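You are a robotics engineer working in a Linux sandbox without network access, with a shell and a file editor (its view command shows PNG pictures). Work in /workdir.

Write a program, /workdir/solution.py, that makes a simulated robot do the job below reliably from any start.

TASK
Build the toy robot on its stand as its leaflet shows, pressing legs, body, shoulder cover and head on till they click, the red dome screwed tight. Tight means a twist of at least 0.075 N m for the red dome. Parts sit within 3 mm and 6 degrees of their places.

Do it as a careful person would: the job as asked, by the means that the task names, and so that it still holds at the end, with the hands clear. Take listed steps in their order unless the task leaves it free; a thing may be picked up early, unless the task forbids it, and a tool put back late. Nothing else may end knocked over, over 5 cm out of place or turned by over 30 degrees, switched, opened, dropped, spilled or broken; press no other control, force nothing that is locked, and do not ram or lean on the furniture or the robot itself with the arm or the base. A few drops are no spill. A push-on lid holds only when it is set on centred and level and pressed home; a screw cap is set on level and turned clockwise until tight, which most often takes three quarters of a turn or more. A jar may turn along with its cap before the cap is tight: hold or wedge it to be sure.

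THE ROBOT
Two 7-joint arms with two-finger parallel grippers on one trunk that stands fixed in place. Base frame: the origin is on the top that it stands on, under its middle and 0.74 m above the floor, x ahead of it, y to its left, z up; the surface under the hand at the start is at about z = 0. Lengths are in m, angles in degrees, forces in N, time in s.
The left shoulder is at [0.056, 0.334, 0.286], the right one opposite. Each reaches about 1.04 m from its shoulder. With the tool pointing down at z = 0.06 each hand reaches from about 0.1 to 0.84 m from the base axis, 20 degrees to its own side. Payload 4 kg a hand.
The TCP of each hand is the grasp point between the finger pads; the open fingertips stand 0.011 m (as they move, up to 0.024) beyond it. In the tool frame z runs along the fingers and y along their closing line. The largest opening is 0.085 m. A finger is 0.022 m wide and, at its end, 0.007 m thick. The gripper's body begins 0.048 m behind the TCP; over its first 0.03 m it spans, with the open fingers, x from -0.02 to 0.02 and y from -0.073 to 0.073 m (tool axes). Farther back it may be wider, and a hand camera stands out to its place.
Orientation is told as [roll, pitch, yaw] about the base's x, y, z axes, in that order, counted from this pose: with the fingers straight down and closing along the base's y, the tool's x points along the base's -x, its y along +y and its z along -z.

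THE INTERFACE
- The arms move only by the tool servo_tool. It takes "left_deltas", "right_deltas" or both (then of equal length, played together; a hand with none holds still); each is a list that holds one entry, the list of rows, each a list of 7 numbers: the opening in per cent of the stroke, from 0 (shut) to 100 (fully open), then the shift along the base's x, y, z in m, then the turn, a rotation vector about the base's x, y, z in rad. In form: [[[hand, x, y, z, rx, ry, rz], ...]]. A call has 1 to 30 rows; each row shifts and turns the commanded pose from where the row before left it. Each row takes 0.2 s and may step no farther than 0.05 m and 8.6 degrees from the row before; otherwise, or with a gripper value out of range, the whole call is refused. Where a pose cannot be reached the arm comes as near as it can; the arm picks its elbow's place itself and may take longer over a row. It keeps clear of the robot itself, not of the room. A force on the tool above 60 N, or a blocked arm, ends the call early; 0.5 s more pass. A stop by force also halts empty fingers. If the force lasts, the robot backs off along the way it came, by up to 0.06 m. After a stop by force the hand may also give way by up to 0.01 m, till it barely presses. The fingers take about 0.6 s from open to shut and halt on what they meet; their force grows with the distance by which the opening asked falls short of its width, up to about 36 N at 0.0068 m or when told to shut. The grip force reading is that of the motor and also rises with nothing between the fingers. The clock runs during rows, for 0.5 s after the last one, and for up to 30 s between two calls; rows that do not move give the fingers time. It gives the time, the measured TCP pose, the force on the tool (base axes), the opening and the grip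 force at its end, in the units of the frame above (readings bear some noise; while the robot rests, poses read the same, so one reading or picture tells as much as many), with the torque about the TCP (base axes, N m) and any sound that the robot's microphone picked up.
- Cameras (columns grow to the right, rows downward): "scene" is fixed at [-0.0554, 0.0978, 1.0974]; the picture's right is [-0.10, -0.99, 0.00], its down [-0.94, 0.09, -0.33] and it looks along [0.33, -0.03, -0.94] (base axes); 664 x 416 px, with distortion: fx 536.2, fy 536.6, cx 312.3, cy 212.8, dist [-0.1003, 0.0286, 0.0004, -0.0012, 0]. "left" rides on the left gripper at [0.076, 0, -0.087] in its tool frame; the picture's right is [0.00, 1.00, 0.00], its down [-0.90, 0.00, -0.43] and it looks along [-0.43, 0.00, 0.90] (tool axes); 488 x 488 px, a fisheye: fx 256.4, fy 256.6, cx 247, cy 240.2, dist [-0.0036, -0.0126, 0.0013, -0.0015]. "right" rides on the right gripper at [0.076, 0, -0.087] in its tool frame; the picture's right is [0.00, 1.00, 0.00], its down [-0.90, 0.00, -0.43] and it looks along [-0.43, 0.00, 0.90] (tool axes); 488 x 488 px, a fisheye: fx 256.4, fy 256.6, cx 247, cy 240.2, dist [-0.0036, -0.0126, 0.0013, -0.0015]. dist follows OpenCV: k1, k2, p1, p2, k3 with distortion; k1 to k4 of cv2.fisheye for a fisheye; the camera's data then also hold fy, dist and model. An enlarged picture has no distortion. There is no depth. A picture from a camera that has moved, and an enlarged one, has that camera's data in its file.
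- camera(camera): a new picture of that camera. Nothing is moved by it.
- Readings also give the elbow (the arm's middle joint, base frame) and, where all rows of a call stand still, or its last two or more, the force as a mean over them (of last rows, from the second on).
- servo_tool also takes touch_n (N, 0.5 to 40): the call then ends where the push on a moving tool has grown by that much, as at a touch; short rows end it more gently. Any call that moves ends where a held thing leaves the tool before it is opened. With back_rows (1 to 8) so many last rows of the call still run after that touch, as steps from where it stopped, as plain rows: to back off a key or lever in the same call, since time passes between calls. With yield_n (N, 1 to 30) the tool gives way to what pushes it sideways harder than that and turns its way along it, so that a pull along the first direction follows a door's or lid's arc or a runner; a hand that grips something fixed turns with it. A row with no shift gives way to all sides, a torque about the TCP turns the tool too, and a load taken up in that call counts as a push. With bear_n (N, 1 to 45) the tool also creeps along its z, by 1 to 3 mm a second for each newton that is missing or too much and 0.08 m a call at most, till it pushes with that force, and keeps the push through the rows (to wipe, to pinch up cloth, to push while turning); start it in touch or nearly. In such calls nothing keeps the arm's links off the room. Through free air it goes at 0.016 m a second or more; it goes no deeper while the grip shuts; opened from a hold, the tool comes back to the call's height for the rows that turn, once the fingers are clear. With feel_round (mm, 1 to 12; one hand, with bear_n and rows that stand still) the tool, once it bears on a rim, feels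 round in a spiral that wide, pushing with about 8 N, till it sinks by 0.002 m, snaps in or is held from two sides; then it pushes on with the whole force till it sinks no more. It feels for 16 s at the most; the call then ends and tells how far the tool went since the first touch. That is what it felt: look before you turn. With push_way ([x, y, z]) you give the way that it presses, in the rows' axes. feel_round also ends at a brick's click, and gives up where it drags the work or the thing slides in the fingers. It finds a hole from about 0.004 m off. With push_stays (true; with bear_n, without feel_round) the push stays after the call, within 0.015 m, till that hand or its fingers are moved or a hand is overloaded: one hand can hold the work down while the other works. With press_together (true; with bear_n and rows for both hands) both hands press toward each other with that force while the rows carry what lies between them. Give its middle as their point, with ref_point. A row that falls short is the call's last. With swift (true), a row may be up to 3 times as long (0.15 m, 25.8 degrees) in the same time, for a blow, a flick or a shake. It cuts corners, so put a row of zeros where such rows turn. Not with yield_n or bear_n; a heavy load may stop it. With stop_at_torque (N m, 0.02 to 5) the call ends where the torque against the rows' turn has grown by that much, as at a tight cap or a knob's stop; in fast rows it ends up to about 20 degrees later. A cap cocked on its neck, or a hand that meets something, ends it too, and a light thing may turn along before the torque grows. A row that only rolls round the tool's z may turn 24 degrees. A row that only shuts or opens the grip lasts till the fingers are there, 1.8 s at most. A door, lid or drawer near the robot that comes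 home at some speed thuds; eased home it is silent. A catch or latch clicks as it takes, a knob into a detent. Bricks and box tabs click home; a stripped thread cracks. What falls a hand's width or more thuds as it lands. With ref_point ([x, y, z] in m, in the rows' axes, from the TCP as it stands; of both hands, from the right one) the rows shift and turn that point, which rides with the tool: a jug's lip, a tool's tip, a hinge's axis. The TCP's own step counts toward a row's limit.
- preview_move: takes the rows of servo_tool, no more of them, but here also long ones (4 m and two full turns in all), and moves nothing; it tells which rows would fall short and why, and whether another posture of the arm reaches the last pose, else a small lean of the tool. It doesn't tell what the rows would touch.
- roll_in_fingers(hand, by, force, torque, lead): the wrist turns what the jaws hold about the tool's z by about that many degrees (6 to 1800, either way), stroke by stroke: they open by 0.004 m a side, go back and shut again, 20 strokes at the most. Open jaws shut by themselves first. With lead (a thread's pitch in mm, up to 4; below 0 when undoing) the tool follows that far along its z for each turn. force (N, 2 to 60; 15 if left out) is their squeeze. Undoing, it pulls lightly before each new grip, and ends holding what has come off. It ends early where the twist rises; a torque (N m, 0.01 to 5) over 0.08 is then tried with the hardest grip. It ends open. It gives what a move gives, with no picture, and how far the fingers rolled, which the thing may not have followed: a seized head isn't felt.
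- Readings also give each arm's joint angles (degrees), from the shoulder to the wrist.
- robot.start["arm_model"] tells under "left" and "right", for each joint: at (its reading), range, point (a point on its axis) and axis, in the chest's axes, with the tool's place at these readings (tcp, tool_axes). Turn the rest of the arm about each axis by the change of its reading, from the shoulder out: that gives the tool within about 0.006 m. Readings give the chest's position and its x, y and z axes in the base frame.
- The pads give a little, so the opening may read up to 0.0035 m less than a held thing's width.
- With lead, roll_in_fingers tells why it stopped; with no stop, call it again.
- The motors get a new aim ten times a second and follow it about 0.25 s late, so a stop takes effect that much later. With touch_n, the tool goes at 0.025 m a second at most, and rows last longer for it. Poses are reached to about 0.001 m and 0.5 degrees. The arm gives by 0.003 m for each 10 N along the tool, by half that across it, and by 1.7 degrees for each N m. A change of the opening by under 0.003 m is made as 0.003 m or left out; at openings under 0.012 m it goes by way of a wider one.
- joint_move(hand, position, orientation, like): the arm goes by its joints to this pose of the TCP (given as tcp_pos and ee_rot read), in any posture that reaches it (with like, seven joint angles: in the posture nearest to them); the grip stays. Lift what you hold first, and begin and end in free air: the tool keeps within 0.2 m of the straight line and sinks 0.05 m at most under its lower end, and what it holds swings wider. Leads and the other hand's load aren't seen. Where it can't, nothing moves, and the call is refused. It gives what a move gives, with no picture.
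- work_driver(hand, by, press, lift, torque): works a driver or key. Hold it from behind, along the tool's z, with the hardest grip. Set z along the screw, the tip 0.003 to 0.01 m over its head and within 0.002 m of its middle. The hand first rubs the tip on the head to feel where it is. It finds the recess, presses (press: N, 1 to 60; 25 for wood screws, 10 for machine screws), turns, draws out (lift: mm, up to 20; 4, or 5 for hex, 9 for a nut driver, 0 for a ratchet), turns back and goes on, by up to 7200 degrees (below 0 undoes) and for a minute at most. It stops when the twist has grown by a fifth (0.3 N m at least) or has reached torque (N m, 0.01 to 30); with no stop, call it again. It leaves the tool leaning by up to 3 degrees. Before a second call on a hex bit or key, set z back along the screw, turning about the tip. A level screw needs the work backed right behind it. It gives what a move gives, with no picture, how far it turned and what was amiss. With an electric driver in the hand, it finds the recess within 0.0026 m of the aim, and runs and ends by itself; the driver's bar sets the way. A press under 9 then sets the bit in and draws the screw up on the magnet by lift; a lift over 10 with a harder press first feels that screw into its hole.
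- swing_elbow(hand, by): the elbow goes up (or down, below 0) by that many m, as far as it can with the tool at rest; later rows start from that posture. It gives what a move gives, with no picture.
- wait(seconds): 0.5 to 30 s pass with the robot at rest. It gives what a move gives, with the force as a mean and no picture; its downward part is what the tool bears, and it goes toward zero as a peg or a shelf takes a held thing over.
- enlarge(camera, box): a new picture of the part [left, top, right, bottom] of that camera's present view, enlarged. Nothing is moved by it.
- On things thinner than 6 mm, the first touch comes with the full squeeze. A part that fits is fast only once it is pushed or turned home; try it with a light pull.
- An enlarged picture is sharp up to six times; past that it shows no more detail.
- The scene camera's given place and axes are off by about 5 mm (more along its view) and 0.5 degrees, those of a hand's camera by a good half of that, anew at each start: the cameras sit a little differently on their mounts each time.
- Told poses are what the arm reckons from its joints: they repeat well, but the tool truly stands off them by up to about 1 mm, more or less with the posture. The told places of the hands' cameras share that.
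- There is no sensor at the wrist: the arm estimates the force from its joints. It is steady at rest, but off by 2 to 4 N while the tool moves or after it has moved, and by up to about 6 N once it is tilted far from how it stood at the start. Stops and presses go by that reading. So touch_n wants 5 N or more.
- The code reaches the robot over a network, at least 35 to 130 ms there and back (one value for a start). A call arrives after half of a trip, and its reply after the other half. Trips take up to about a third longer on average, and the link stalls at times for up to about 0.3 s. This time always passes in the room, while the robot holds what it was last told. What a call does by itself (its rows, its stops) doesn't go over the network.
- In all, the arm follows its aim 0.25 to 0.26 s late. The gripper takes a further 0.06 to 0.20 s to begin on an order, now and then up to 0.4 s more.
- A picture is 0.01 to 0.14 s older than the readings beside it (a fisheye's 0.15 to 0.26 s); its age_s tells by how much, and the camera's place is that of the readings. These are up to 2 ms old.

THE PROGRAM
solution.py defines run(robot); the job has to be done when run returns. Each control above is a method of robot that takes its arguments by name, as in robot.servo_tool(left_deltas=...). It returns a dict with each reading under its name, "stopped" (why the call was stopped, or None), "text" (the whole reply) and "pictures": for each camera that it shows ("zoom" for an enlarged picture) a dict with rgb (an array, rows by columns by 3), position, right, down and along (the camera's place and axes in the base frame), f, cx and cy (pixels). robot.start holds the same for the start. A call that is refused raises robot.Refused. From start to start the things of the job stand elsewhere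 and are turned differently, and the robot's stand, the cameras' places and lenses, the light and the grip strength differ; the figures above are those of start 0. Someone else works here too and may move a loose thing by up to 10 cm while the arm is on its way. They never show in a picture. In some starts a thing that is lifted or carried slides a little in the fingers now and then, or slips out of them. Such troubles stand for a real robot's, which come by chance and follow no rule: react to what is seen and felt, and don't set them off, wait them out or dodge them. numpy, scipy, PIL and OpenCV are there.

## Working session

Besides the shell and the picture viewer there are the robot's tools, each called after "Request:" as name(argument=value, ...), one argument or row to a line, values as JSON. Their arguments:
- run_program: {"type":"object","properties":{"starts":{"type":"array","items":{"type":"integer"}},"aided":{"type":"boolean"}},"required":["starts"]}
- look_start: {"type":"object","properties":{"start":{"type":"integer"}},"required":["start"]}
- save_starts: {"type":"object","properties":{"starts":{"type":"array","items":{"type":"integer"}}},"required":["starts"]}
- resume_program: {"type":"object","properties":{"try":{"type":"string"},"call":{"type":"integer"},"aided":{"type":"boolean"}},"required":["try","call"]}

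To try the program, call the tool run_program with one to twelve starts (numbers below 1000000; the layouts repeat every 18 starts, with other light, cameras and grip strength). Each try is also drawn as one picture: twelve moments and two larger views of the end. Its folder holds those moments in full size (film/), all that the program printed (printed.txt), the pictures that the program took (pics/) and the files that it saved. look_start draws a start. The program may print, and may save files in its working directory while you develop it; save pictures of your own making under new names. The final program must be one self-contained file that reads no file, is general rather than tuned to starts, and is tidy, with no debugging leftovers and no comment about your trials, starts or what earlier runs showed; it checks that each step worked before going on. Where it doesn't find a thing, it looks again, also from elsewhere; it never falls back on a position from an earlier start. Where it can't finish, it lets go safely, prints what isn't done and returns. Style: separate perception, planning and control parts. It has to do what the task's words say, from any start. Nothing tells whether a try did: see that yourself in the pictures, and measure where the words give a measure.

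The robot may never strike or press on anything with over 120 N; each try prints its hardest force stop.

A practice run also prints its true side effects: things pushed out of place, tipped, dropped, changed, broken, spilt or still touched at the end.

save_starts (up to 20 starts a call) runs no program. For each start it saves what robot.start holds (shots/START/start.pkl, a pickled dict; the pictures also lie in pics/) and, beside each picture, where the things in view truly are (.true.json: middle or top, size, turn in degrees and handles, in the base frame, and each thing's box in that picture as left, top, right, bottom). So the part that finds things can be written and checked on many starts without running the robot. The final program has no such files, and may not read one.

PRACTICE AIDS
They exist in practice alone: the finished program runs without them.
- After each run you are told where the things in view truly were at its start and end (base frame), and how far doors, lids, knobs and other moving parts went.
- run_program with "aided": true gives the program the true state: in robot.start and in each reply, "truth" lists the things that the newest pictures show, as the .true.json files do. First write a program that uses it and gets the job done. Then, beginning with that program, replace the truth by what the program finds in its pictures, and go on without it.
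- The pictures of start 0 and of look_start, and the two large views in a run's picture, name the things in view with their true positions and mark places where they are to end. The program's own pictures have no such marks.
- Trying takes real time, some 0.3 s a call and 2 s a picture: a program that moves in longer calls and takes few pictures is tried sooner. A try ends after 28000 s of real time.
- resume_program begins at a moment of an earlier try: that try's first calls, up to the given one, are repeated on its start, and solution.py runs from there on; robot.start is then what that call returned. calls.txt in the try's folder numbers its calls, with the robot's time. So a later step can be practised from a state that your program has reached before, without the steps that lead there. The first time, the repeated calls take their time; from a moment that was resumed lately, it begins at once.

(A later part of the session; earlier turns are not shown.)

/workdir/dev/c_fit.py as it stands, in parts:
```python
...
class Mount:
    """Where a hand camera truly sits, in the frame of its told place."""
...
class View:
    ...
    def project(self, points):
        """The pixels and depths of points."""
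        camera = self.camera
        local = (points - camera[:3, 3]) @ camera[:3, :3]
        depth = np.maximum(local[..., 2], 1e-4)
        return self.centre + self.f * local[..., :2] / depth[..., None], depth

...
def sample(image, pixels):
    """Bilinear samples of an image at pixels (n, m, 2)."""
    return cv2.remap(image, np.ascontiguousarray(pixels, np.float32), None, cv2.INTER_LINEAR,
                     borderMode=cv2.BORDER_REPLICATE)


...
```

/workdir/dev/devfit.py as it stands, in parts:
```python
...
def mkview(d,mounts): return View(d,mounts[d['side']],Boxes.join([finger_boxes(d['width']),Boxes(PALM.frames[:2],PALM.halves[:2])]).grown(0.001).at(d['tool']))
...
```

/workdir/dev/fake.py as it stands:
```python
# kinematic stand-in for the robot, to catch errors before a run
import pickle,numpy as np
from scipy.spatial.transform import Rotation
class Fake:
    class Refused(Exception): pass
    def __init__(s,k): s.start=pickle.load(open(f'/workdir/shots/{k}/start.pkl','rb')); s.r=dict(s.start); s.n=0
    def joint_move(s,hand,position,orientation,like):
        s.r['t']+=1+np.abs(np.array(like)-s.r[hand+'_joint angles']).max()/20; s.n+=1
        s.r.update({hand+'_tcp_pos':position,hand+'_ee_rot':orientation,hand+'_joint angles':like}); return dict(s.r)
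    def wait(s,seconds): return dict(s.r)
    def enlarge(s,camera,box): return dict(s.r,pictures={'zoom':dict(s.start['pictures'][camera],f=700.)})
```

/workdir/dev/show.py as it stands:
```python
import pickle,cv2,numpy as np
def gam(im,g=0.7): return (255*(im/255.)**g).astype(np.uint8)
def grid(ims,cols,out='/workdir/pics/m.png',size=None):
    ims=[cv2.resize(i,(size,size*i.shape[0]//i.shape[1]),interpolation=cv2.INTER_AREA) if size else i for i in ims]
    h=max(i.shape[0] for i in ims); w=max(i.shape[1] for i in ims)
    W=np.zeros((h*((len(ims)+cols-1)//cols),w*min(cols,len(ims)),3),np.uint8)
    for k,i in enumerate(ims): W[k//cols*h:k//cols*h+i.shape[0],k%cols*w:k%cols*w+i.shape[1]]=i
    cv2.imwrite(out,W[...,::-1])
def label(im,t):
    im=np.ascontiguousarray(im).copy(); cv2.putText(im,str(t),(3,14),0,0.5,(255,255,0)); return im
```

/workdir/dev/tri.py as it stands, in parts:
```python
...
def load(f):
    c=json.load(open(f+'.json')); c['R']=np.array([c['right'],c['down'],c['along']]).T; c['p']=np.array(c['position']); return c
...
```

Request:
run_program(
  starts=[0,1,2,3,4,5],
  aided=true,
)

```text
start 0: the program ran to its end; ended at 94 s after 100 calls; force stops 0; side effects: none; picture: runs/008_start0/film.png
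truly, at the start (base frame, m): robot stand middle [0.259, 0.104, 0.009], turned -91.0 degrees; robot foot middle [0.194, 0.225, 0.018], turned -91.0 degrees; robot foot middle [0.305, 0.355, 0.021], turned 111.0 degrees; robot hip block middle [0.389, 0.227, 0.023], turned -87.0 degrees; green battery middle [0.464, 0.215, 0.025], turned -154.0 degrees; green battery middle [0.212, 0.322, 0.034], turned 119.0 degrees; robot chest panel middle [0.251, 0.517, 0.009], turned -172.0 degrees; robot arm middle [0.33, -0.204, 0.02], turned -85.0 degrees; robot arm middle [0.433, -0.328, 0.013], turned 111.0 degrees; robot collar middle [0.187, -0.258, 0.005], turned -131.0 degrees; robot antenna middle [0.418, -0.087, 0.037], turned -87.0 degrees; robot antenna middle [0.387, -0.159, 0.037], turned -87.0 degrees; robot leg middle [0.287, 0.299, 0.02], turned 11.0 degrees; robot leg middle [0.335, 0.5, 0.012], turned 62.0 degrees; robot body middle [0.453, 0.392, 0.03], turned -108.0 degrees; robot shoulder cover middle [0.189, -0.034, 0.025], turned -88.0 degrees
truly, at the end (base frame, m): robot stand middle [0.259, 0.104, 0.009], turned -91.0 degrees; robot foot middle [0.194, 0.225, 0.018], turned -91.0 degrees; robot foot middle [0.305, 0.355, 0.021], turned 111.0 degrees; robot hip block middle [0.389, 0.227, 0.023], turned -87.0 degrees; green battery middle [0.464, 0.215, 0.025], turned -154.0 degrees; green battery middle [0.212, 0.322, 0.034], turned 119.0 degrees; robot chest panel middle [0.251, 0.517, 0.009], turned -172.0 degrees; robot arm middle [0.33, -0.204, 0.02], turned -85.0 degrees; robot arm middle [0.433, -0.328, 0.013], turned 111.0 degrees; robot collar middle [0.187, -0.258, 0.005], turned -131.0 degrees; robot antenna middle [0.418, -0.087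, 0.037], turned -87.0 degrees; robot antenna middle [0.387, -0.159, 0.037], turned -87.0 degrees; robot leg middle [0.287, 0.299, 0.02], turned 11.0 degrees; robot leg middle [0.335, 0.5, 0.012], turned 62.0 degrees; robot body middle [0.453, 0.392, 0.03], turned -108.0 degrees; robot shoulder cover middle [0.189, -0.034, 0.025], turned -88.0 degrees
t 93.1

start 1: the program ran to its end; ended at 77 s after 93 calls; force stops 0; side effects: none; picture: runs/008_start1/film.png
truly, at the start (base frame, m): robot stand middle [0.332, 0.549, 0.009], turned -120.0 degrees; robot foot middle [0.144, 0.7, 0.012], turned 40.0 degrees; robot foot middle [0.215, 0.779, 0.021], turned -30.0 degrees; robot hip block middle [0.336, 0.802, 0.023], turned 5.0 degrees; green battery middle [0.32, 0.849, 0.034], turned -143.0 degrees; green battery middle [0.465, 0.807, 0.007], turned -90.0 degrees; robot chest panel middle [0.173, 0.898, 0.009], turned 177.0 degrees; robot arm middle [0.485, 0.4, 0.025], turned -169.0 degrees; robot arm middle [0.281, 0.237, 0.02], turned -160.0 degrees; robot collar middle [0.307, 0.271, 0.014], turned 8.0 degrees; robot antenna middle [0.41, 0.375, 0.037], turned -90.0 degrees; robot antenna middle [0.375, 0.305, 0.037], turned -90.0 degrees; robot leg middle [0.282, 0.733, 0.02], turned 139.0 degrees; robot leg middle [0.467, 0.729, 0.011], turned -9.0 degrees; robot body middle [0.402, 0.899, 0.037], turned 8.0 degrees; robot shoulder cover middle [0.201, 0.395, 0.029], turned 7.0 degrees
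truly, at the end (base frame, m): robot stand middle [0.332, 0.549, 0.009], turned -120.0 degrees; robot foot middle [0.144, 0.7, 0.012], turned 40.0 degrees; robot foot middle [0.215, 0.779, 0.021], turned -30.0 degrees; robot hip block middle [0.336, 0.802, 0.023], turned 5.0 degrees; green battery middle [0.32, 0.849, 0.034], turned -143.0 degrees; green battery middle [0.465, 0.807, 0.007], turned -90.0 degrees; robot chest panel middle [0.173, 0.898, 0.009], turned 177.0 degrees; robot arm middle [0.485, 0.4, 0.025], turned -169.0 degrees; robot arm middle [0.281, 0.237, 0.02], turned -160.0 degrees; robot collar middle [0.307, 0.271, 0.014], turned 8.0 degrees; robot antenna middle [0.41, 0.375, 0.037], turned -90.0 degrees; robot antenna middle [0.375, 0.305, 0.037], turned -90.0 degrees; robot leg middle [0.282, 0.733, 0.02], turned 139.0 degrees; robot leg middle [0.467, 0.729, 0.011], turned -9.0 degrees; robot body middle [0.402, 0.899, 0.037], turned 8.0 degrees; robot shoulder cover middle [0.201, 0.395, 0.029], turned 7.0 degrees
t 77.1

start 2: the program ran to its end; ended at 81 s after 93 calls; force stops 0; side effects: none; picture: runs/008_start2/film.png
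truly, at the start (base frame, m): robot stand middle [0.325, 0.54, 0.009], turned -99.0 degrees; robot foot middle [0.096, 0.675, 0.012], turned 174.0 degrees; robot foot middle [0.189, 0.734, 0.017], turned -60.0 degrees; robot hip block middle [0.445, 0.732, 0.022], turned -115.0 degrees; green battery middle [0.457, 0.915, 0.025], turned 13.0 degrees; green battery middle [0.263, 0.765, 0.034], turned -32.0 degrees; robot chest panel middle [0.223, 0.966, 0.009], turned 12.0 degrees; robot arm middle [0.233, 0.175, 0.017], turned -37.0 degrees; robot arm middle [0.391, 0.166, 0.016], turned -146.0 degrees; robot collar middle [0.325, 0.327, 0.014], turned 172.0 degrees; robot antenna middle [0.41, 0.375, 0.037], turned -90.0 degrees; robot antenna middle [0.375, 0.305, 0.037], turned -90.0 degrees; robot leg middle [0.306, 0.734, 0.02], turned 125.0 degrees; robot leg middle [0.461, 0.857, 0.011], turned -78.0 degrees; robot body middle [0.392, 0.86, 0.044], turned -90.0 degrees; robot shoulder cover middle [0.25, 0.385, 0.03], turned -90.0 degrees
truly, at the end (base frame, m): robot stand middle [0.325, 0.54, 0.009], turned -99.0 degrees; robot foot middle [0.096, 0.675, 0.012], turned 174.0 degrees; robot foot middle [0.189, 0.734, 0.017], turned -60.0 degrees; robot hip block middle [0.445, 0.732, 0.022], turned -115.0 degrees; green battery middle [0.457, 0.915, 0.025], turned 13.0 degrees; green battery middle [0.263, 0.765, 0.034], turned -32.0 degrees; robot chest panel middle [0.223, 0.966, 0.009], turned 12.0 degrees; robot arm middle [0.233, 0.175, 0.017], turned -37.0 degrees; robot arm middle [0.391, 0.166, 0.016], turned -146.0 degrees; robot collar middle [0.325, 0.327, 0.014], turned 172.0 degrees; robot antenna middle [0.41, 0.375, 0.037], turned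 -90.0 degrees; robot antenna middle [0.375, 0.305, 0.037], turned -90.0 degrees; robot leg middle [0.306, 0.734, 0.02], turned 125.0 degrees; robot leg middle [0.461, 0.857, 0.011], turned -78.0 degrees; robot body middle [0.392, 0.86, 0.044], turned -90.0 degrees; robot shoulder cover middle [0.25, 0.385, 0.03], turned -90.0 degrees
t 80.2

start 3: the program ran to its end; ended at 75 s after 93 calls; force stops 0; side effects: none; picture: runs/008_start3/film.png
truly, at the start (base frame, m): robot stand middle [0.231, 0.547, 0.009], turned -19.0 degrees; robot foot middle [0.246, 0.667, 0.021], turned 4.0 degrees; robot foot middle [0.195, 0.811, 0.018], turned -66.0 degrees; robot hip block middle [0.406, 0.668, 0.023], turned 75.0 degrees; green battery middle [0.464, 0.838, 0.025], turned -10.0 degrees; green battery middle [0.187, 0.742, 0.025], turned -101.0 degrees; robot chest panel middle [0.166, 0.887, 0.009], turned 28.0 degrees; robot arm middle [0.343, 0.258, 0.02], turned 99.0 degrees; robot arm middle [0.435, 0.434, 0.017], turned -126.0 degrees; robot collar middle [0.465, 0.178, 0.005], turned -98.0 degrees; robot antenna middle [0.41, 0.375, 0.037], turned -90.0 degrees; robot antenna middle [0.375, 0.305, 0.037], turned -90.0 degrees; robot leg middle [0.301, 0.797, 0.02], turned 23.0 degrees; robot leg middle [0.367, 0.753, 0.02], turned 53.0 degrees; robot body middle [0.459, 0.932, 0.033], turned 41.0 degrees; robot shoulder cover middle [0.246, 0.413, 0.03], turned -136.0 degrees
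truly, at the end (base frame, m): robot stand middle [0.231, 0.547, 0.009], turned -19.0 degrees; robot foot middle [0.246, 0.667, 0.021], turned 4.0 degrees; robot foot middle [0.195, 0.811, 0.018], turned -66.0 degrees; robot hip block middle [0.406, 0.668, 0.023], turned 75.0 degrees; green battery middle [0.464, 0.838, 0.025], turned -10.0 degrees; green battery middle [0.187, 0.742, 0.025], turned -101.0 degrees; robot chest panel middle [0.166, 0.887, 0.009], turned 28.0 degrees; robot arm middle [0.343, 0.258, 0.02], turned 99.0 degrees; robot arm middle [0.435, 0.434, 0.017], turned -126.0 degrees; robot collar middle [0.465, 0.178, 0.005], turned -98.0 degrees; robot antenna middle [0.41, 0.375, 0.037], turned -90.0 degrees; robot antenna middle [0.375, 0.305, 0.037], turned -90.0 degrees; robot leg middle [0.301, 0.797, 0.02], turned 23.0 degrees; robot leg middle [0.367, 0.753, 0.02], turned 53.0 degrees; robot body middle [0.459, 0.932, 0.033], turned 41.0 degrees; robot shoulder cover middle [0.246, 0.413, 0.03], turned -136.0 degrees
t 74.5

start 4: the program ran to its end; ended at 96 s after 100 calls; force stops 0; side effects: none; picture: runs/008_start4/film.png
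truly, at the start (base frame, m): robot stand middle [0.253, 0.053, 0.009], turned -107.0 degrees; robot foot middle [0.265, 0.192, 0.021], turned -135.0 degrees; robot foot middle [0.19, 0.258, 0.017], turned 44.0 degrees; robot hip block middle [0.417, 0.152, 0.021], turned -143.0 degrees; green battery middle [0.457, 0.307, 0.025], turned -47.0 degrees; green battery middle [0.31, 0.262, 0.034], turned -1.0 degrees; robot chest panel middle [0.168, 0.458, 0.009], turned 112.0 degrees; robot arm middle [0.204, -0.191, 0.017], turned -46.0 degrees; robot arm middle [0.44, -0.3, 0.017], turned -75.0 degrees; robot collar middle [0.435, -0.207, 0.014], turned 146.0 degrees; robot antenna middle [0.41, -0.125, 0.037], turned -90.0 degrees; robot antenna middle [0.375, -0.195, 0.037], turned -90.0 degrees; robot leg middle [0.407, 0.221, 0.02], turned 117.0 degrees; robot leg middle [0.288, 0.316, 0.02], turned -169.0 degrees; robot body middle [0.372, 0.318, 0.037], turned -9.0 degrees; robot shoulder cover middle [0.153, -0.109, 0.021], turned -66.0 degrees
truly, at the end (base frame, m): robot stand middle [0.253, 0.053, 0.009], turned -107.0 degrees; robot foot middle [0.265, 0.192, 0.021], turned -135.0 degrees; robot foot middle [0.19, 0.258, 0.017], turned 44.0 degrees; robot hip block middle [0.417, 0.152, 0.021], turned -143.0 degrees; green battery middle [0.457, 0.307, 0.025], turned -47.0 degrees; green battery middle [0.31, 0.262, 0.034], turned -1.0 degrees; robot chest panel middle [0.168, 0.458, 0.009], turned 112.0 degrees; robot arm middle [0.204, -0.191, 0.017], turned -46.0 degrees; robot arm middle [0.44, -0.3, 0.017], turned -75.0 degrees; robot collar middle [0.435, -0.207, 0.014], turned 146.0 degrees; robot antenna middle [0.41, -0.125, 0.037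], turned -90.0 degrees; robot antenna middle [0.375, -0.195, 0.037], turned -90.0 degrees; robot leg middle [0.407, 0.221, 0.02], turned 117.0 degrees; robot leg middle [0.288, 0.316, 0.02], turned -169.0 degrees; robot body middle [0.372, 0.318, 0.037], turned -9.0 degrees; robot shoulder cover middle [0.153, -0.109, 0.021], turned -66.0 degrees
t 95.9

start 5: the program ran to its end; ended at 81 s after 93 calls; force stops 0; side effects: none; picture: runs/008_start5/film.png
truly, at the start (base frame, m): robot stand middle [0.221, 0.546, 0.009], turned 50.0 degrees; robot foot middle [0.142, 0.704, 0.012], turned -9.0 degrees; robot foot middle [0.216, 0.769, 0.021], turned 141.0 degrees; robot hip block middle [0.41, 0.657, 0.022], turned -120.0 degrees; green battery middle [0.275, 0.793, 0.034], turned 154.0 degrees; green battery middle [0.356, 0.694, 0.034], turned 100.0 degrees; robot chest panel middle [0.185, 0.847, 0.009], turned 6.0 degrees; robot arm middle [0.413, 0.197, 0.02], turned -59.0 degrees; robot arm middle [0.4, 0.482, 0.016], turned -20.0 degrees; robot collar middle [0.384, 0.444, 0.011], turned 166.0 degrees; robot antenna middle [0.41, 0.375, 0.037], turned -90.0 degrees; robot antenna middle [0.375, 0.305, 0.037], turned -90.0 degrees; robot leg middle [0.32, 0.667, 0.02], turned -107.0 degrees; robot leg middle [0.406, 0.948, 0.014], turned 48.0 degrees; robot body middle [0.445, 0.847, 0.033], turned 153.0 degrees; robot shoulder cover middle [0.296, 0.396, 0.03], turned -2.0 degrees
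truly, at the end (base frame, m): robot stand middle [0.221, 0.546, 0.009], turned 50.0 degrees; robot foot middle [0.142, 0.704, 0.012], turned -9.0 degrees; robot foot middle [0.216, 0.769, 0.021], turned 141.0 degrees; robot hip block middle [0.41, 0.657, 0.022], turned -120.0 degrees; green battery middle [0.275, 0.793, 0.034], turned 154.0 degrees; green battery middle [0.356, 0.694, 0.034], turned 100.0 degrees; robot chest panel middle [0.185, 0.847, 0.009], turned 6.0 degrees; robot arm middle [0.413, 0.197, 0.02], turned -59.0 degrees; robot arm middle [0.4, 0.482, 0.016], turned -20.0 degrees; robot collar middle [0.384, 0.444, 0.011], turned 166.0 degrees; robot antenna middle [0.41, 0.375, 0.037], turned -90.0 degrees; robot antenna middle [0.375, 0.305, 0.037], turned -90.0 degrees; robot leg middle [0.32, 0.667, 0.02], turned -107.0 degrees; robot leg middle [0.406, 0.948, 0.014], turned 48.0 degrees; robot body middle [0.445, 0.847, 0.033], turned 153.0 degrees; robot shoulder cover middle [0.296, 0.396, 0.03], turned -2.0 degrees
t 80.4
```

```bash
cd /workdir; ls runs; du -sh runs; df -h /workdir | tail -1
```

```text
002_start16
003_start0
004_start0
005_start7
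006_start0
007_start10
007_start2
008_start0
008_start1
008_start2
008_start3
008_start4
008_start5
410M	runs
/dev/vda        252G  1.9G   80G   3% /
```

Request:
run_program(
  starts=[24,25,26,27,28,29,30,31,32,33,34,35],
  aided=true,
)

```text
start 24: the program ran to its end; ended at 85 s after 94 calls; force stops 0; side effects: none; picture: runs/009_start24/film.png
truly, at the start (base frame, m): robot stand middle [0.213, 0.104, 0.009], turned 158.0 degrees; robot foot middle [0.151, 0.232, 0.021], turned 32.0 degrees; robot foot middle [0.187, 0.304, 0.021], turned -89.0 degrees; robot hip block middle [0.348, 0.31, 0.023], turned -17.0 degrees; green battery middle [0.254, 0.368, 0.034], turned -40.0 degrees; green battery middle [0.252, 0.236, 0.034], turned 145.0 degrees; robot chest panel middle [0.21, 0.457, 0.019], turned 82.0 degrees; robot arm middle [0.26, -0.262, 0.018], turned -127.0 degrees; robot arm middle [0.373, -0.145, 0.018], turned -48.0 degrees; robot collar middle [0.147, -0.125, 0.01], turned 165.0 degrees; robot antenna middle [0.36, -0.075, 0.037], turned -90.0 degrees; robot antenna middle [0.325, -0.145, 0.037], turned -90.0 degrees; robot leg middle [0.34, 0.237, 0.02], turned 139.0 degrees; robot leg middle [0.213, 0.348, 0.02], turned -51.0 degrees; robot body middle [0.356, 0.421, 0.037], turned -32.0 degrees; robot shoulder cover middle [0.178, -0.041, 0.03], turned -67.0 degrees
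truly, at the end (base frame, m): robot stand middle [0.213, 0.104, 0.009], turned 158.0 degrees; robot foot middle [0.151, 0.232, 0.021], turned 32.0 degrees; robot foot middle [0.187, 0.304, 0.021], turned -89.0 degrees; robot hip block middle [0.348, 0.31, 0.023], turned -17.0 degrees; green battery middle [0.254, 0.368, 0.034], turned -40.0 degrees; green battery middle [0.252, 0.236, 0.034], turned 145.0 degrees; robot chest panel middle [0.21, 0.457, 0.019], turned 82.0 degrees; robot arm middle [0.26, -0.262, 0.018], turned -127.0 degrees; robot arm middle [0.373, -0.145, 0.018], turned -48.0 degrees; robot collar middle [0.147, -0.125, 0.01], turned 165.0 degrees; robot antenna middle [0.36, -0.075, 0.037], turned -90.0 degrees; robot antenna middle [0.325, -0.145, 0.037], turned -90.0 degrees; robot leg middle [0.34, 0.237, 0.02], turned 139.0 degrees; robot leg middle [0.213, 0.348, 0.02], turned -51.0 degrees; robot body middle [0.356, 0.421, 0.037], turned -32.0 degrees; robot shoulder cover middle [0.178, -0.041, 0.03], turned -67.0 degrees
t 84.3

start 25: the program ran to its end; ended at 74 s after 93 calls; force stops 0; side effects: none; picture: runs/009_start25/film.png
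truly, at the start (base frame, m): robot stand middle [0.235, 0.5, 0.009], turned -90.0 degrees; robot foot middle [0.2, 0.645, 0.021], turned -90.0 degrees; robot foot middle [0.2, 0.705, 0.021], turned -90.0 degrees; robot hip block middle [0.365, 0.651, 0.023], turned -6.0 degrees; green battery middle [0.203, 0.769, 0.034], turned -162.0 degrees; green battery middle [0.32, 0.781, 0.034], turned -23.0 degrees; robot chest panel middle [0.126, 0.774, 0.009], turned -40.0 degrees; robot arm middle [0.308, 0.309, 0.023], turned -6.0 degrees; robot arm middle [0.374, 0.251, 0.02], turned -167.0 degrees; robot collar middle [0.331, 0.391, 0.012], turned 13.0 degrees; robot antenna middle [0.36, 0.325, 0.037], turned -90.0 degrees; robot antenna middle [0.325, 0.255, 0.037], turned -90.0 degrees; robot leg middle [0.293, 0.6, 0.021], turned 71.0 degrees; robot leg middle [0.361, 0.727, 0.02], turned -36.0 degrees; robot body middle [0.359, 0.878, 0.035], turned -21.0 degrees; robot shoulder cover middle [0.184, 0.364, 0.03], turned 29.0 degrees
truly, at the end (base frame, m): robot stand middle [0.235, 0.5, 0.009], turned -90.0 degrees; robot foot middle [0.2, 0.645, 0.021], turned -90.0 degrees; robot foot middle [0.2, 0.705, 0.021], turned -90.0 degrees; robot hip block middle [0.365, 0.651, 0.023], turned -6.0 degrees; green battery middle [0.203, 0.769, 0.034], turned -162.0 degrees; green battery middle [0.32, 0.781, 0.034], turned -23.0 degrees; robot chest panel middle [0.126, 0.774, 0.009], turned -40.0 degrees; robot arm middle [0.308, 0.309, 0.023], turned -6.0 degrees; robot arm middle [0.374, 0.251, 0.02], turned -167.0 degrees; robot collar middle [0.331, 0.391, 0.012], turned 13.0 degrees; robot antenna middle [0.36, 0.325, 0.037], turned -90.0 degrees;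 robot antenna middle [0.325, 0.255, 0.037], turned -90.0 degrees; robot leg middle [0.293, 0.6, 0.021], turned 71.0 degrees; robot leg middle [0.361, 0.727, 0.02], turned -36.0 degrees; robot body middle [0.359, 0.878, 0.035], turned -21.0 degrees; robot shoulder cover middle [0.184, 0.364, 0.03], turned 29.0 degrees
t 74.0

start 26: the program ran to its end; ended at 79 s after 93 calls; force stops 0; side effects: none; picture: runs/009_start26/film.png
truly, at the start (base frame, m): robot stand middle [0.286, 0.49, 0.009], turned 11.0 degrees; robot foot middle [0.065, 0.651, 0.012], turned -44.0 degrees; robot foot middle [0.163, 0.711, 0.021], turned -46.0 degrees; robot hip block middle [0.395, 0.648, 0.022], turned 45.0 degrees; green battery middle [0.402, 0.812, 0.025], turned -29.0 degrees; green battery middle [0.36, 0.72, 0.034], turned -161.0 degrees; robot chest panel middle [0.119, 0.841, 0.009], turned -84.0 degrees; robot arm middle [0.321, 0.185, 0.02], turned 148.0 degrees; robot arm middle [0.264, 0.222, 0.02], turned -82.0 degrees; robot collar middle [0.389, 0.258, 0.014], turned -137.0 degrees; robot antenna middle [0.36, 0.326, 0.037], turned -89.0 degrees; robot antenna middle [0.327, 0.255, 0.037], turned -89.0 degrees; robot leg middle [0.31, 0.603, 0.014], turned -90.0 degrees; robot leg middle [0.263, 0.735, 0.02], turned 40.0 degrees; robot body middle [0.331, 0.846, 0.037], turned 120.0 degrees; robot shoulder cover middle [0.139, 0.501, 0.021], turned -110.0 degrees
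truly, at the end (base frame, m): robot stand middle [0.286, 0.49, 0.009], turned 11.0 degrees; robot foot middle [0.065, 0.651, 0.012], turned -44.0 degrees; robot foot middle [0.163, 0.711, 0.021], turned -46.0 degrees; robot hip block middle [0.395, 0.648, 0.022], turned 45.0 degrees; green battery middle [0.402, 0.812, 0.025], turned -29.0 degrees; green battery middle [0.36, 0.72, 0.034], turned -161.0 degrees; robot chest panel middle [0.119, 0.841, 0.009], turned -84.0 degrees; robot arm middle [0.321, 0.185, 0.02], turned 148.0 degrees; robot arm middle [0.264, 0.222, 0.02], turned -82.0 degrees; robot collar middle [0.389, 0.258, 0.014], turned -137.0 degrees; robot antenna middle [0.36, 0.326, 0.037], turned -89.0 degrees; robot antenna middle [0.327, 0.255, 0.037], turned -89.0 degrees; robot leg middle [0.31, 0.603, 0.014], turned -90.0 degrees; robot leg middle [0.263, 0.735, 0.02], turned 40.0 degrees; robot body middle [0.331, 0.846, 0.037], turned 120.0 degrees; robot shoulder cover middle [0.139, 0.501, 0.021], turned -110.0 degrees
t 78.6

start 27: the program ran to its end; ended at 97 s after 100 calls; force stops 0; side effects: none; picture: runs/009_start27/film.png
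truly, at the start (base frame, m): robot stand middle [0.271, 0.066, 0.009], turned -84.0 degrees; robot foot middle [0.187, 0.196, 0.017], turned -97.0 degrees; robot foot middle [0.25, 0.255, 0.021], turned -90.0 degrees; robot hip block middle [0.455, 0.192, 0.021], turned 146.0 degrees; green battery middle [0.194, 0.246, 0.025], turned 18.0 degrees; green battery middle [0.385, 0.149, 0.025], turned 179.0 degrees; robot chest panel middle [0.222, 0.328, 0.018], turned -168.0 degrees; robot arm middle [0.364, -0.27, 0.02], turned 169.0 degrees; robot arm middle [0.298, -0.271, 0.02], turned 146.0 degrees; robot collar middle [0.201, -0.234, 0.011], turned -178.0 degrees; robot antenna middle [0.41, -0.125, 0.037], turned -90.0 degrees; robot antenna middle [0.375, -0.195, 0.037], turned -90.0 degrees; robot leg middle [0.433, 0.343, 0.02], turned 26.0 degrees; robot leg middle [0.457, 0.279, 0.011], turned -113.0 degrees; robot body middle [0.367, 0.434, 0.034], turned -27.0 degrees; robot shoulder cover middle [0.236, -0.102, 0.03], turned -8.0 degrees
truly, at the end (base frame, m): robot stand middle [0.271, 0.066, 0.009], turned -84.0 degrees; robot foot middle [0.187, 0.196, 0.017], turned -97.0 degrees; robot foot middle [0.25, 0.255, 0.021], turned -90.0 degrees; robot hip block middle [0.455, 0.192, 0.021], turned 146.0 degrees; green battery middle [0.194, 0.246, 0.025], turned 18.0 degrees; green battery middle [0.385, 0.149, 0.025], turned 179.0 degrees; robot chest panel middle [0.222, 0.328, 0.018], turned -168.0 degrees; robot arm middle [0.364, -0.27, 0.02], turned 169.0 degrees; robot arm middle [0.298, -0.271, 0.02], turned 146.0 degrees; robot collar middle [0.201, -0.234, 0.011], turned -178.0 degrees; robot antenna middle [0.41, -0.125, 0.037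], turned -90.0 degrees; robot antenna middle [0.375, -0.195, 0.037], turned -90.0 degrees; robot leg middle [0.433, 0.343, 0.02], turned 26.0 degrees; robot leg middle [0.457, 0.279, 0.011], turned -113.0 degrees; robot body middle [0.367, 0.434, 0.034], turned -27.0 degrees; robot shoulder cover middle [0.236, -0.102, 0.03], turned -8.0 degrees
t 96.7

start 28: the program ran to its end; ended at 118 s after 107 calls; force stops 0; side effects: none; picture: runs/009_start28/film.png
truly, at the start (base frame, m): robot stand middle [0.292, 0.04, 0.009], turned -96.0 degrees; robot foot middle [0.201, 0.149, 0.017], turned 79.0 degrees; robot foot middle [0.214, 0.26, 0.021], turned 118.0 degrees; robot hip block middle [0.363, 0.237, 0.023], turned -101.0 degrees; green battery middle [0.319, 0.316, 0.034], turned 67.0 degrees; green battery middle [0.469, 0.389, 0.007], turned 86.0 degrees; robot chest panel middle [0.172, 0.364, 0.009], turned 128.0 degrees; robot arm middle [0.295, -0.194, 0.02], turned 43.0 degrees; robot arm middle [0.382, -0.321, 0.018], turned 25.0 degrees; robot collar middle [0.449, -0.216, 0.012], turned -20.0 degrees; robot antenna middle [0.414, -0.126, 0.037], turned -90.0 degrees; robot antenna middle [0.379, -0.197, 0.037], turned -90.0 degrees; robot leg middle [0.31, 0.215, 0.02], turned -5.0 degrees; robot leg middle [0.448, 0.233, 0.011], turned 18.0 degrees; robot body middle [0.393, 0.345, 0.044], turned -93.0 degrees; robot shoulder cover middle [0.165, -0.085, 0.021], turned 129.0 degrees
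truly, at the end (base frame, m): robot stand middle [0.292, 0.04, 0.009], turned -96.0 degrees; robot foot middle [0.201, 0.149, 0.017], turned 79.0 degrees; robot foot middle [0.214, 0.26, 0.021], turned 118.0 degrees; robot hip block middle [0.363, 0.237, 0.023], turned -101.0 degrees; green battery middle [0.319, 0.316, 0.034], turned 67.0 degrees; green battery middle [0.469, 0.389, 0.007], turned 86.0 degrees; robot chest panel middle [0.172, 0.364, 0.009], turned 128.0 degrees; robot arm middle [0.295, -0.194, 0.02], turned 43.0 degrees; robot arm middle [0.382, -0.321, 0.018], turned 25.0 degrees; robot collar middle [0.449, -0.216, 0.012], turned -20.0 degrees; robot antenna middle [0.414, -0.126, 0.037], turned -90.0 degrees; robot antenna middle [0.379, -0.197, 0.037], turned -90.0 degrees; robot leg middle [0.31, 0.215, 0.02], turned -5.0 degrees; robot leg middle [0.448, 0.233, 0.011], turned 18.0 degrees; robot body middle [0.393, 0.345, 0.044], turned -93.0 degrees; robot shoulder cover middle [0.165, -0.085, 0.021], turned 129.0 degrees
t 117.6

start 29: the program ran to its end; ended at 81 s after 93 calls; force stops 0; side effects: none; picture: runs/009_start29/film.png
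truly, at the start (base frame, m): robot stand middle [0.329, 0.544, 0.009], turned 12.0 degrees; robot foot middle [0.259, 0.655, 0.019], turned -126.0 degrees; robot foot middle [0.189, 0.759, 0.017], turned 73.0 degrees; robot hip block middle [0.458, 0.677, 0.02], turned 176.0 degrees; green battery middle [0.302, 0.758, 0.034], turned -93.0 degrees; green battery middle [0.477, 0.797, 0.007], turned -90.0 degrees; robot chest panel middle [0.161, 0.88, 0.009], turned 116.0 degrees; robot arm middle [0.342, 0.176, 0.017], turned -9.0 degrees; robot arm middle [0.387, 0.462, 0.011], turned -88.0 degrees; robot collar middle [0.214, 0.307, 0.014], turned 67.0 degrees; robot antenna middle [0.41, 0.375, 0.037], turned -90.0 degrees; robot antenna middle [0.375, 0.305, 0.037], turned -90.0 degrees; robot leg middle [0.345, 0.644, 0.011], turned -84.0 degrees; robot leg middle [0.267, 0.816, 0.02], turned 20.0 degrees; robot body middle [0.429, 0.934, 0.033], turned 40.0 degrees; robot shoulder cover middle [0.25, 0.385, 0.03], turned -90.0 degrees
truly, at the end (base frame, m): robot stand middle [0.329, 0.544, 0.009], turned 12.0 degrees; robot foot middle [0.259, 0.655, 0.019], turned -126.0 degrees; robot foot middle [0.189, 0.759, 0.017], turned 73.0 degrees; robot hip block middle [0.458, 0.677, 0.02], turned 176.0 degrees; green battery middle [0.302, 0.758, 0.034], turned -93.0 degrees; green battery middle [0.477, 0.797, 0.007], turned -90.0 degrees; robot chest panel middle [0.161, 0.88, 0.009], turned 116.0 degrees; robot arm middle [0.342, 0.176, 0.017], turned -9.0 degrees; robot arm middle [0.387, 0.462, 0.011], turned -88.0 degrees; robot collar middle [0.214, 0.307, 0.014], turned 67.0 degrees; robot antenna middle [0.41, 0.375, 0.037], turned -90.0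 degrees; robot antenna middle [0.375, 0.305, 0.037], turned -90.0 degrees; robot leg middle [0.345, 0.644, 0.011], turned -84.0 degrees; robot leg middle [0.267, 0.816, 0.02], turned 20.0 degrees; robot body middle [0.429, 0.934, 0.033], turned 40.0 degrees; robot shoulder cover middle [0.25, 0.385, 0.03], turned -90.0 degrees
t 80.5

start 30: the program ran to its end; ended at 74 s after 93 calls; force stops 0; side effects: none; picture: runs/009_start30/film.png
truly, at the start (base frame, m): robot stand middle [0.362, 0.55, 0.009], turned -152.0 degrees; robot foot middle [0.284, 0.698, 0.021], turned -35.0 degrees; robot foot middle [0.183, 0.795, 0.017], turned -51.0 degrees; robot hip block middle [0.384, 0.712, 0.023], turned 109.0 degrees; green battery middle [0.46, 0.798, 0.025], turned 53.0 degrees; green battery middle [0.289, 0.754, 0.034], turned 116.0 degrees; robot chest panel middle [0.218, 0.956, 0.006], turned 26.0 degrees; robot arm middle [0.442, 0.161, 0.013], turned 126.0 degrees; robot arm middle [0.329, 0.276, 0.02], turned 53.0 degrees; robot collar middle [0.217, 0.269, 0.014], turned -111.0 degrees; robot antenna middle [0.41, 0.375, 0.037], turned -90.0 degrees; robot antenna middle [0.375, 0.305, 0.037], turned -90.0 degrees; robot leg middle [0.456, 0.715, 0.015], turned 0.0 degrees; robot leg middle [0.326, 0.797, 0.02], turned 18.0 degrees; robot body middle [0.458, 0.905, 0.033], turned 39.0 degrees; robot shoulder cover middle [0.199, 0.412, 0.028], turned 58.0 degrees
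truly, at the end (base frame, m): robot stand middle [0.362, 0.55, 0.009], turned -152.0 degrees; robot foot middle [0.284, 0.698, 0.021], turned -35.0 degrees; robot foot middle [0.183, 0.795, 0.017], turned -51.0 degrees; robot hip block middle [0.384, 0.712, 0.023], turned 109.0 degrees; green battery middle [0.46, 0.798, 0.025], turned 53.0 degrees; green battery middle [0.289, 0.754, 0.034], turned 116.0 degrees; robot chest panel middle [0.218, 0.956, 0.006], turned 26.0 degrees; robot arm middle [0.442, 0.161, 0.013], turned 126.0 degrees; robot arm middle [0.329, 0.276, 0.02], turned 53.0 degrees; robot collar middle [0.217, 0.269, 0.014], turned -111.0 degrees; robot antenna middle [0.41, 0.375, 0.037], turned -90.0 degrees; robot antenna middle [0.375, 0.305, 0.037], turned -90.0 degrees; robot leg middle [0.456, 0.715, 0.015], turned 0.0 degrees; robot leg middle [0.326, 0.797, 0.02], turned 18.0 degrees; robot body middle [0.458, 0.905, 0.033], turned 39.0 degrees; robot shoulder cover middle [0.199, 0.412, 0.028], turned 58.0 degrees
t 74.2

start 31: the program ran to its end; ended at 141 s after 110 calls; force stops 0; side effects: none; picture: runs/009_start31/film.png
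truly, at the start (base frame, m): robot stand middle [0.285, 0.05, 0.009], turned -90.0 degrees; robot foot middle [0.253, 0.177, 0.021], turned -28.0 degrees; robot foot middle [0.223, 0.254, 0.021], turned 127.0 degrees; robot hip block middle [0.4, 0.158, 0.022], turned 116.0 degrees; green battery middle [0.344, 0.361, 0.034], turned 115.0 degrees; green battery middle [0.303, 0.187, 0.034], turned 14.0 degrees; robot chest panel middle [0.219, 0.458, 0.006], turned 56.0 degrees; robot arm middle [0.308, -0.215, 0.02], turned -126.0 degrees; robot arm middle [0.435, -0.322, 0.018], turned -42.0 degrees; robot collar middle [0.455, -0.214, 0.01], turned 21.0 degrees; robot antenna middle [0.41, -0.125, 0.037], turned -90.0 degrees; robot antenna middle [0.375, -0.195, 0.037], turned -90.0 degrees; robot leg middle [0.306, 0.268, 0.02], turned 60.0 degrees; robot leg middle [0.407, 0.275, 0.02], turned 127.0 degrees; robot body middle [0.447, 0.433, 0.033], turned 78.0 degrees; robot shoulder cover middle [0.244, -0.079, 0.03], turned 156.0 degrees
truly, at the end (base frame, m): robot stand middle [0.285, 0.05, 0.009], turned -90.0 degrees; robot foot middle [0.253, 0.177, 0.021], turned -28.0 degrees; robot foot middle [0.223, 0.254, 0.021], turned 127.0 degrees; robot hip block middle [0.4, 0.158, 0.022], turned 116.0 degrees; green battery middle [0.344, 0.361, 0.034], turned 115.0 degrees; green battery middle [0.303, 0.187, 0.034], turned 14.0 degrees; robot chest panel middle [0.219, 0.458, 0.006], turned 56.0 degrees; robot arm middle [0.308, -0.215, 0.02], turned -126.0 degrees; robot arm middle [0.435, -0.322, 0.018], turned -42.0 degrees; robot collar middle [0.455, -0.214, 0.01], turned 21.0 degrees; robot antenna middle [0.41, -0.125, 0.037], turned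 -90.0 degrees; robot antenna middle [0.375, -0.195, 0.037], turned -90.0 degrees; robot leg middle [0.306, 0.268, 0.02], turned 60.0 degrees; robot leg middle [0.407, 0.275, 0.02], turned 127.0 degrees; robot body middle [0.447, 0.433, 0.033], turned 78.0 degrees; robot shoulder cover middle [0.244, -0.079, 0.03], turned 156.0 degrees
dq 12.73937372272551 [ 11.  -6.   3. 132.  34.  16.  80.] [ 43.  -1.  -4. 117.  83.  14.  63.] [ 30.  -1. -17. 117.  83.  13.  63.]
dq 76.37657939974699 [ 74.   4. -11. 102. 132.  12.  45.] [ 73. -50.  18.  61. 111.  42. 159.] [  9. -11.  78.  62.  78. -35.  91.]
dq 110.45415595665597 [ 73. -50.  18.  61. 111.  42. 159.] [ 91. -45. -17.  66. 122.  11. 142.] [-19. -22.  47.  68.  17. -70.  89.]
t 140.2

start 32: the program ran to its end; ended at 98 s after 101 calls; force stops 0; side effects: none; picture: runs/009_start32/film.png
truly, at the start (base frame, m): robot stand middle [0.229, -0.01, 0.009], turned -24.0 degrees; robot foot middle [0.19, 0.109, 0.021], turned 96.0 degrees; robot foot middle [0.408, 0.327, 0.012], turned -175.0 degrees; robot hip block middle [0.395, 0.164, 0.022], turned -33.0 degrees; green battery middle [0.216, 0.224, 0.034], turned -38.0 degrees; green battery middle [0.173, 0.215, 0.034], turned 95.0 degrees; robot chest panel middle [0.229, 0.337, 0.019], turned 156.0 degrees; robot arm middle [0.188, -0.284, 0.02], turned 20.0 degrees; robot arm middle [0.34, -0.422, 0.011], turned 124.0 degrees; robot collar middle [0.289, -0.15, 0.014], turned 41.0 degrees; robot antenna middle [0.36, -0.175, 0.037], turned -90.0 degrees; robot antenna middle [0.325, -0.245, 0.037], turned -90.0 degrees; robot leg middle [0.296, 0.156, 0.02], turned -178.0 degrees; robot leg middle [0.413, 0.081, 0.011], turned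 -65.0 degrees; robot body middle [0.337, 0.292, 0.044], turned -89.0 degrees; robot shoulder cover middle [0.198, -0.146, 0.03], turned -1.0 degrees
truly, at the end (base frame, m): robot stand middle [0.229, -0.01, 0.009], turned -24.0 degrees; robot foot middle [0.19, 0.109, 0.021], turned 96.0 degrees; robot foot middle [0.408, 0.327, 0.012], turned -175.0 degrees; robot hip block middle [0.395, 0.164, 0.022], turned -33.0 degrees; green battery middle [0.216, 0.224, 0.034], turned -38.0 degrees; green battery middle [0.173, 0.215, 0.034], turned 95.0 degrees; robot chest panel middle [0.229, 0.337, 0.019], turned 156.0 degrees; robot arm middle [0.188, -0.284, 0.02], turned 20.0 degrees; robot arm middle [0.34, -0.422, 0.011], turned 124.0 degrees; robot collar middle [0.289, -0.15, 0.014], turned 41.0 degrees; robot antenna middle [0.36, -0.175, 0.037], turned -90.0 degrees; robot antenna middle [0.325, -0.245, 0.037], turned -90.0 degrees; robot leg middle [0.296, 0.156, 0.02], turned -178.0 degrees; robot leg middle [0.413, 0.081, 0.011], turned -65.0 degrees; robot body middle [0.337, 0.292, 0.044], turned -89.0 degrees; robot shoulder cover middle [0.198, -0.146, 0.03], turned -1.0 degrees
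t 97.2

start 33: the program ran to its end; ended at 77 s after 93 calls; force stops 0; side effects: none; picture: runs/009_start33/film.png
truly, at the start (base frame, m): robot stand middle [0.228, 0.537, 0.009], turned 12.0 degrees; robot foot middle [0.172, 0.707, 0.012], turned 62.0 degrees; robot foot middle [0.273, 0.763, 0.021], turned 40.0 degrees; robot hip block middle [0.45, 0.675, 0.02], turned -83.0 degrees; green battery middle [0.288, 0.819, 0.034], turned 153.0 degrees; green battery middle [0.301, 0.886, 0.034], turned -67.0 degrees; robot chest panel middle [0.158, 0.893, 0.009], turned -29.0 degrees; robot arm middle [0.278, 0.302, 0.02], turned -22.0 degrees; robot arm middle [0.415, 0.264, 0.02], turned 93.0 degrees; robot collar middle [0.199, 0.18, 0.005], turned -101.0 degrees; robot antenna middle [0.423, 0.382, 0.037], turned -89.0 degrees; robot antenna middle [0.389, 0.311, 0.037], turned -89.0 degrees; robot leg middle [0.334, 0.703, 0.042], turned -90.0 degrees; robot leg middle [0.21, 0.82, 0.02], turned 175.0 degrees; robot body middle [0.449, 0.879, 0.034], turned -60.0 degrees; robot shoulder cover middle [0.229, 0.392, 0.03], turned 93.0 degrees
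truly, at the end (base frame, m): robot stand middle [0.228, 0.537, 0.009], turned 12.0 degrees; robot foot middle [0.172, 0.707, 0.012], turned 62.0 degrees; robot foot middle [0.273, 0.763, 0.021], turned 40.0 degrees; robot hip block middle [0.45, 0.675, 0.02], turned -83.0 degrees; green battery middle [0.288, 0.819, 0.034], turned 153.0 degrees; green battery middle [0.301, 0.886, 0.034], turned -67.0 degrees; robot chest panel middle [0.158, 0.893, 0.009], turned -29.0 degrees; robot arm middle [0.278, 0.302, 0.02], turned -22.0 degrees; robot arm middle [0.415, 0.264, 0.02], turned 93.0 degrees; robot collar middle [0.199, 0.18, 0.005], turned -101.0 degrees; robot antenna middle [0.423, 0.382, 0.037], turned -89.0 degrees; robot antenna middle [0.389, 0.311, 0.037], turned -89.0 degrees; robot leg middle [0.334, 0.703, 0.042], turned -90.0 degrees; robot leg middle [0.21, 0.82, 0.02], turned 175.0 degrees; robot body middle [0.449, 0.879, 0.034], turned -60.0 degrees; robot shoulder cover middle [0.229, 0.392, 0.03], turned 93.0 degrees
t 76.9

start 34: the program ran to its end; ended at 75 s after 93 calls; force stops 0; side effects: none; picture: runs/009_start34/film.png
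truly, at the start (base frame, m): robot stand middle [0.299, 0.517, 0.009], turned 171.0 degrees; robot foot middle [0.142, 0.648, 0.018], turned 54.0 degrees; robot foot middle [0.214, 0.744, 0.021], turned -72.0 degrees; robot hip block middle [0.387, 0.674, 0.023], turned 16.0 degrees; green battery middle [0.346, 0.735, 0.034], turned -156.0 degrees; green battery middle [0.414, 0.789, 0.025], turned 160.0 degrees; robot chest panel middle [0.107, 0.829, 0.009], turned -117.0 degrees; robot arm middle [0.172, 0.231, 0.017], turned -66.0 degrees; robot arm middle [0.285, 0.321, 0.02], turned 137.0 degrees; robot collar middle [0.136, 0.137, 0.005], turned -169.0 degrees; robot antenna middle [0.373, 0.323, 0.037], turned -91.0 degrees; robot antenna middle [0.337, 0.253, 0.037], turned -91.0 degrees; robot leg middle [0.313, 0.642, 0.02], turned -70.0 degrees; robot leg middle [0.274, 0.77, 0.02], turned 0.0 degrees; robot body middle [0.392, 0.901, 0.029], turned 153.0 degrees; robot shoulder cover middle [0.203, 0.359, 0.03], turned -61.0 degrees
truly, at the end (base frame, m): robot stand middle [0.299, 0.517, 0.009], turned 171.0 degrees; robot foot middle [0.142, 0.648, 0.018], turned 54.0 degrees; robot foot middle [0.214, 0.744, 0.021], turned -72.0 degrees; robot hip block middle [0.387, 0.674, 0.023], turned 16.0 degrees; green battery middle [0.346, 0.735, 0.034], turned -156.0 degrees; green battery middle [0.414, 0.789, 0.025], turned 160.0 degrees; robot chest panel middle [0.107, 0.829, 0.009], turned -117.0 degrees; robot arm middle [0.172, 0.231, 0.017], turned -66.0 degrees; robot arm middle [0.285, 0.321, 0.02], turned 137.0 degrees; robot collar middle [0.136, 0.137, 0.005], turned -169.0 degrees; robot antenna middle [0.373, 0.323, 0.037], turned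 -91.0 degrees; robot antenna middle [0.337, 0.253, 0.037], turned -91.0 degrees; robot leg middle [0.313, 0.642, 0.02], turned -70.0 degrees; robot leg middle [0.274, 0.77, 0.02], turned 0.0 degrees; robot body middle [0.392, 0.901, 0.029], turned 153.0 degrees; robot shoulder cover middle [0.203, 0.359, 0.03], turned -61.0 degrees
t 74.8

start 35: the program ran to its end; ended at 79 s after 93 calls; force stops 0; side effects: none; picture: runs/009_start35/film.png
truly, at the start (base frame, m): robot stand middle [0.226, 0.021, 0.009], turned 96.0 degrees; robot foot middle [0.2, 0.145, 0.021], turned -90.0 degrees; robot foot middle [0.146, 0.201, 0.018], turned 108.0 degrees; robot hip block middle [0.323, 0.219, 0.023], turned -53.0 degrees; green battery middle [0.262, 0.279, 0.034], turned -15.0 degrees; green battery middle [0.206, 0.215, 0.034], turned -60.0 degrees; robot chest panel middle [0.236, 0.315, 0.018], turned 13.0 degrees; robot arm middle [0.248, -0.298, 0.02], turned -13.0 degrees; robot arm middle [0.262, -0.225, 0.02], turned -41.0 degrees; robot collar middle [0.342, -0.12, 0.014], turned -71.0 degrees; robot antenna middle [0.36, -0.175, 0.037], turned -90.0 degrees; robot antenna middle [0.325, -0.245, 0.037], turned -90.0 degrees; robot leg middle [0.136, 0.267, 0.012], turned -161.0 degrees; robot leg middle [0.408, 0.162, 0.011], turned -11.0 degrees; robot body middle [0.4, 0.337, 0.034], turned 126.0 degrees; robot shoulder cover middle [0.212, -0.11, 0.03], turned 111.0 degrees
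truly, at the end (base frame, m): robot stand middle [0.226, 0.021, 0.009], turned 96.0 degrees; robot foot middle [0.2, 0.145, 0.021], turned -90.0 degrees; robot foot middle [0.146, 0.201, 0.018], turned 108.0 degrees; robot hip block middle [0.323, 0.219, 0.023], turned -53.0 degrees; green battery middle [0.262, 0.279, 0.034], turned -15.0 degrees; green battery middle [0.206, 0.215, 0.034], turned -60.0 degrees; robot chest panel middle [0.236, 0.315, 0.018], turned 13.0 degrees; robot arm middle [0.248, -0.298, 0.02], turned -13.0 degrees; robot arm middle [0.262, -0.225, 0.02], turned -41.0 degrees; robot collar middle [0.342, -0.12, 0.014], turned -71.0 degrees; robot antenna middle [0.36, -0.175, 0.037], turned -90.0 degrees; robot antenna middle [0.325, -0.245, 0.037], turned -90.0 degrees; robot leg middle [0.136, 0.267, 0.012], turned -161.0 degrees; robot leg middle [0.408, 0.162, 0.011], turned -11.0 degrees; robot body middle [0.4, 0.337, 0.034], turned 126.0 degrees; robot shoulder cover middle [0.212, -0.11, 0.03], turned 111.0 degrees
t 78.9
```

```bash
cd /workdir; cp /tmp/e2.py dev/x_survey.py; cat runs/009*/printed.txt | sort | uniq -c | sort -rn | head
```

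```text
      1 t 97.2
      1 t 96.7
      1 t 84.3
      1 t 80.5
      1 t 78.9
      1 t 78.6
      1 t 76.9
      1 t 74.8
      1 t 74.2
      1 t 74.0
```

```bash
cd /workdir
cat >> dev/devfit.py <<'E'
SURVEYS={**{k:f'/workdir/runs/008_start{k}' for k in range(6)},**{k:f'/workdir/runs/009_start{k}' for k in range(24,36)}}
def loadview(o,mounts):
    p=dict(rgb=cv2.imdecode(o['rgb'],1),right=o['told'][:3,0],down=o['told'][:3,1],along=o['told'][:3,2],position=o['told'][:3,3],f=o['f'],cx=o['centre'][0],cy=o['centre'][1])
    v=mkview(dict(p,side=o['side'],width=o['width'],tool=o['tool']),mounts); v.side=o['side']; return v
def survey(k):
    out,truth=pickle.load(open(SURVEYS[k]+'/out.pkl','rb')); m={'left':Mount(),'right':Mount()}
    return [loadview(o,m) for o in out],truth,m
def ortho(v,x,y,z=0.009,res=0.0004):
    X,Y=np.meshgrid(np.arange(x[1],x[0],-res),np.arange(y[1],y[0],-res),indexing='ij')
    return sample(v.rgb,v.project(np.stack([X,Y,X*0+z],-1))[0])
E
cat > /tmp/a.py <<'E'
exec(open('/workdir/dev/devfit.py').read())
vs,truth,m=survey(2)
for i,v in enumerate(vs): print(i,v.side,v.eye,v.size,v.f)
grid([label(gam(vs[i].rgb),i) for i in (10,12)],2,size=760)
E
python3 /tmp/a.py
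```

```text
0 right [0.22 0.05 0.36] [922 922] 698.5999999999999
1 right [ 0.22 -0.15  0.36] [922 922] 698.5999999999999
2 right [ 0.22 -0.35  0.36] [922 922] 698.5999999999999
3 right [ 0.35 -0.42  0.36] [922 922] 698.5999999999999
4 right [ 0.35 -0.25  0.36] [922 922] 698.5999999999999
5 right [ 0.35 -0.05  0.36] [922 922] 698.5999999999999
6 left [0.22 0.85 0.36] [922 922] 698.5999999999999
7 left [0.22 0.65 0.36] [922 922] 698.5999999999999
8 left [0.22 0.45 0.36] [922 922] 698.5999999999999
9 left [0.22 0.25 0.36] [922 922] 698.5999999999999
10 left [0.35 0.15 0.36] [922 922] 698.5999999999999
11 left [0.35 0.35 0.36] [922 922] 698.5999999999999
12 left [0.35 0.55 0.36] [922 922] 698.5999999999999
13 left [0.35 0.75 0.36] [922 922] 698.5999999999999
14 left [0.35 0.92 0.36] [922 922] 698.5999999999999
```

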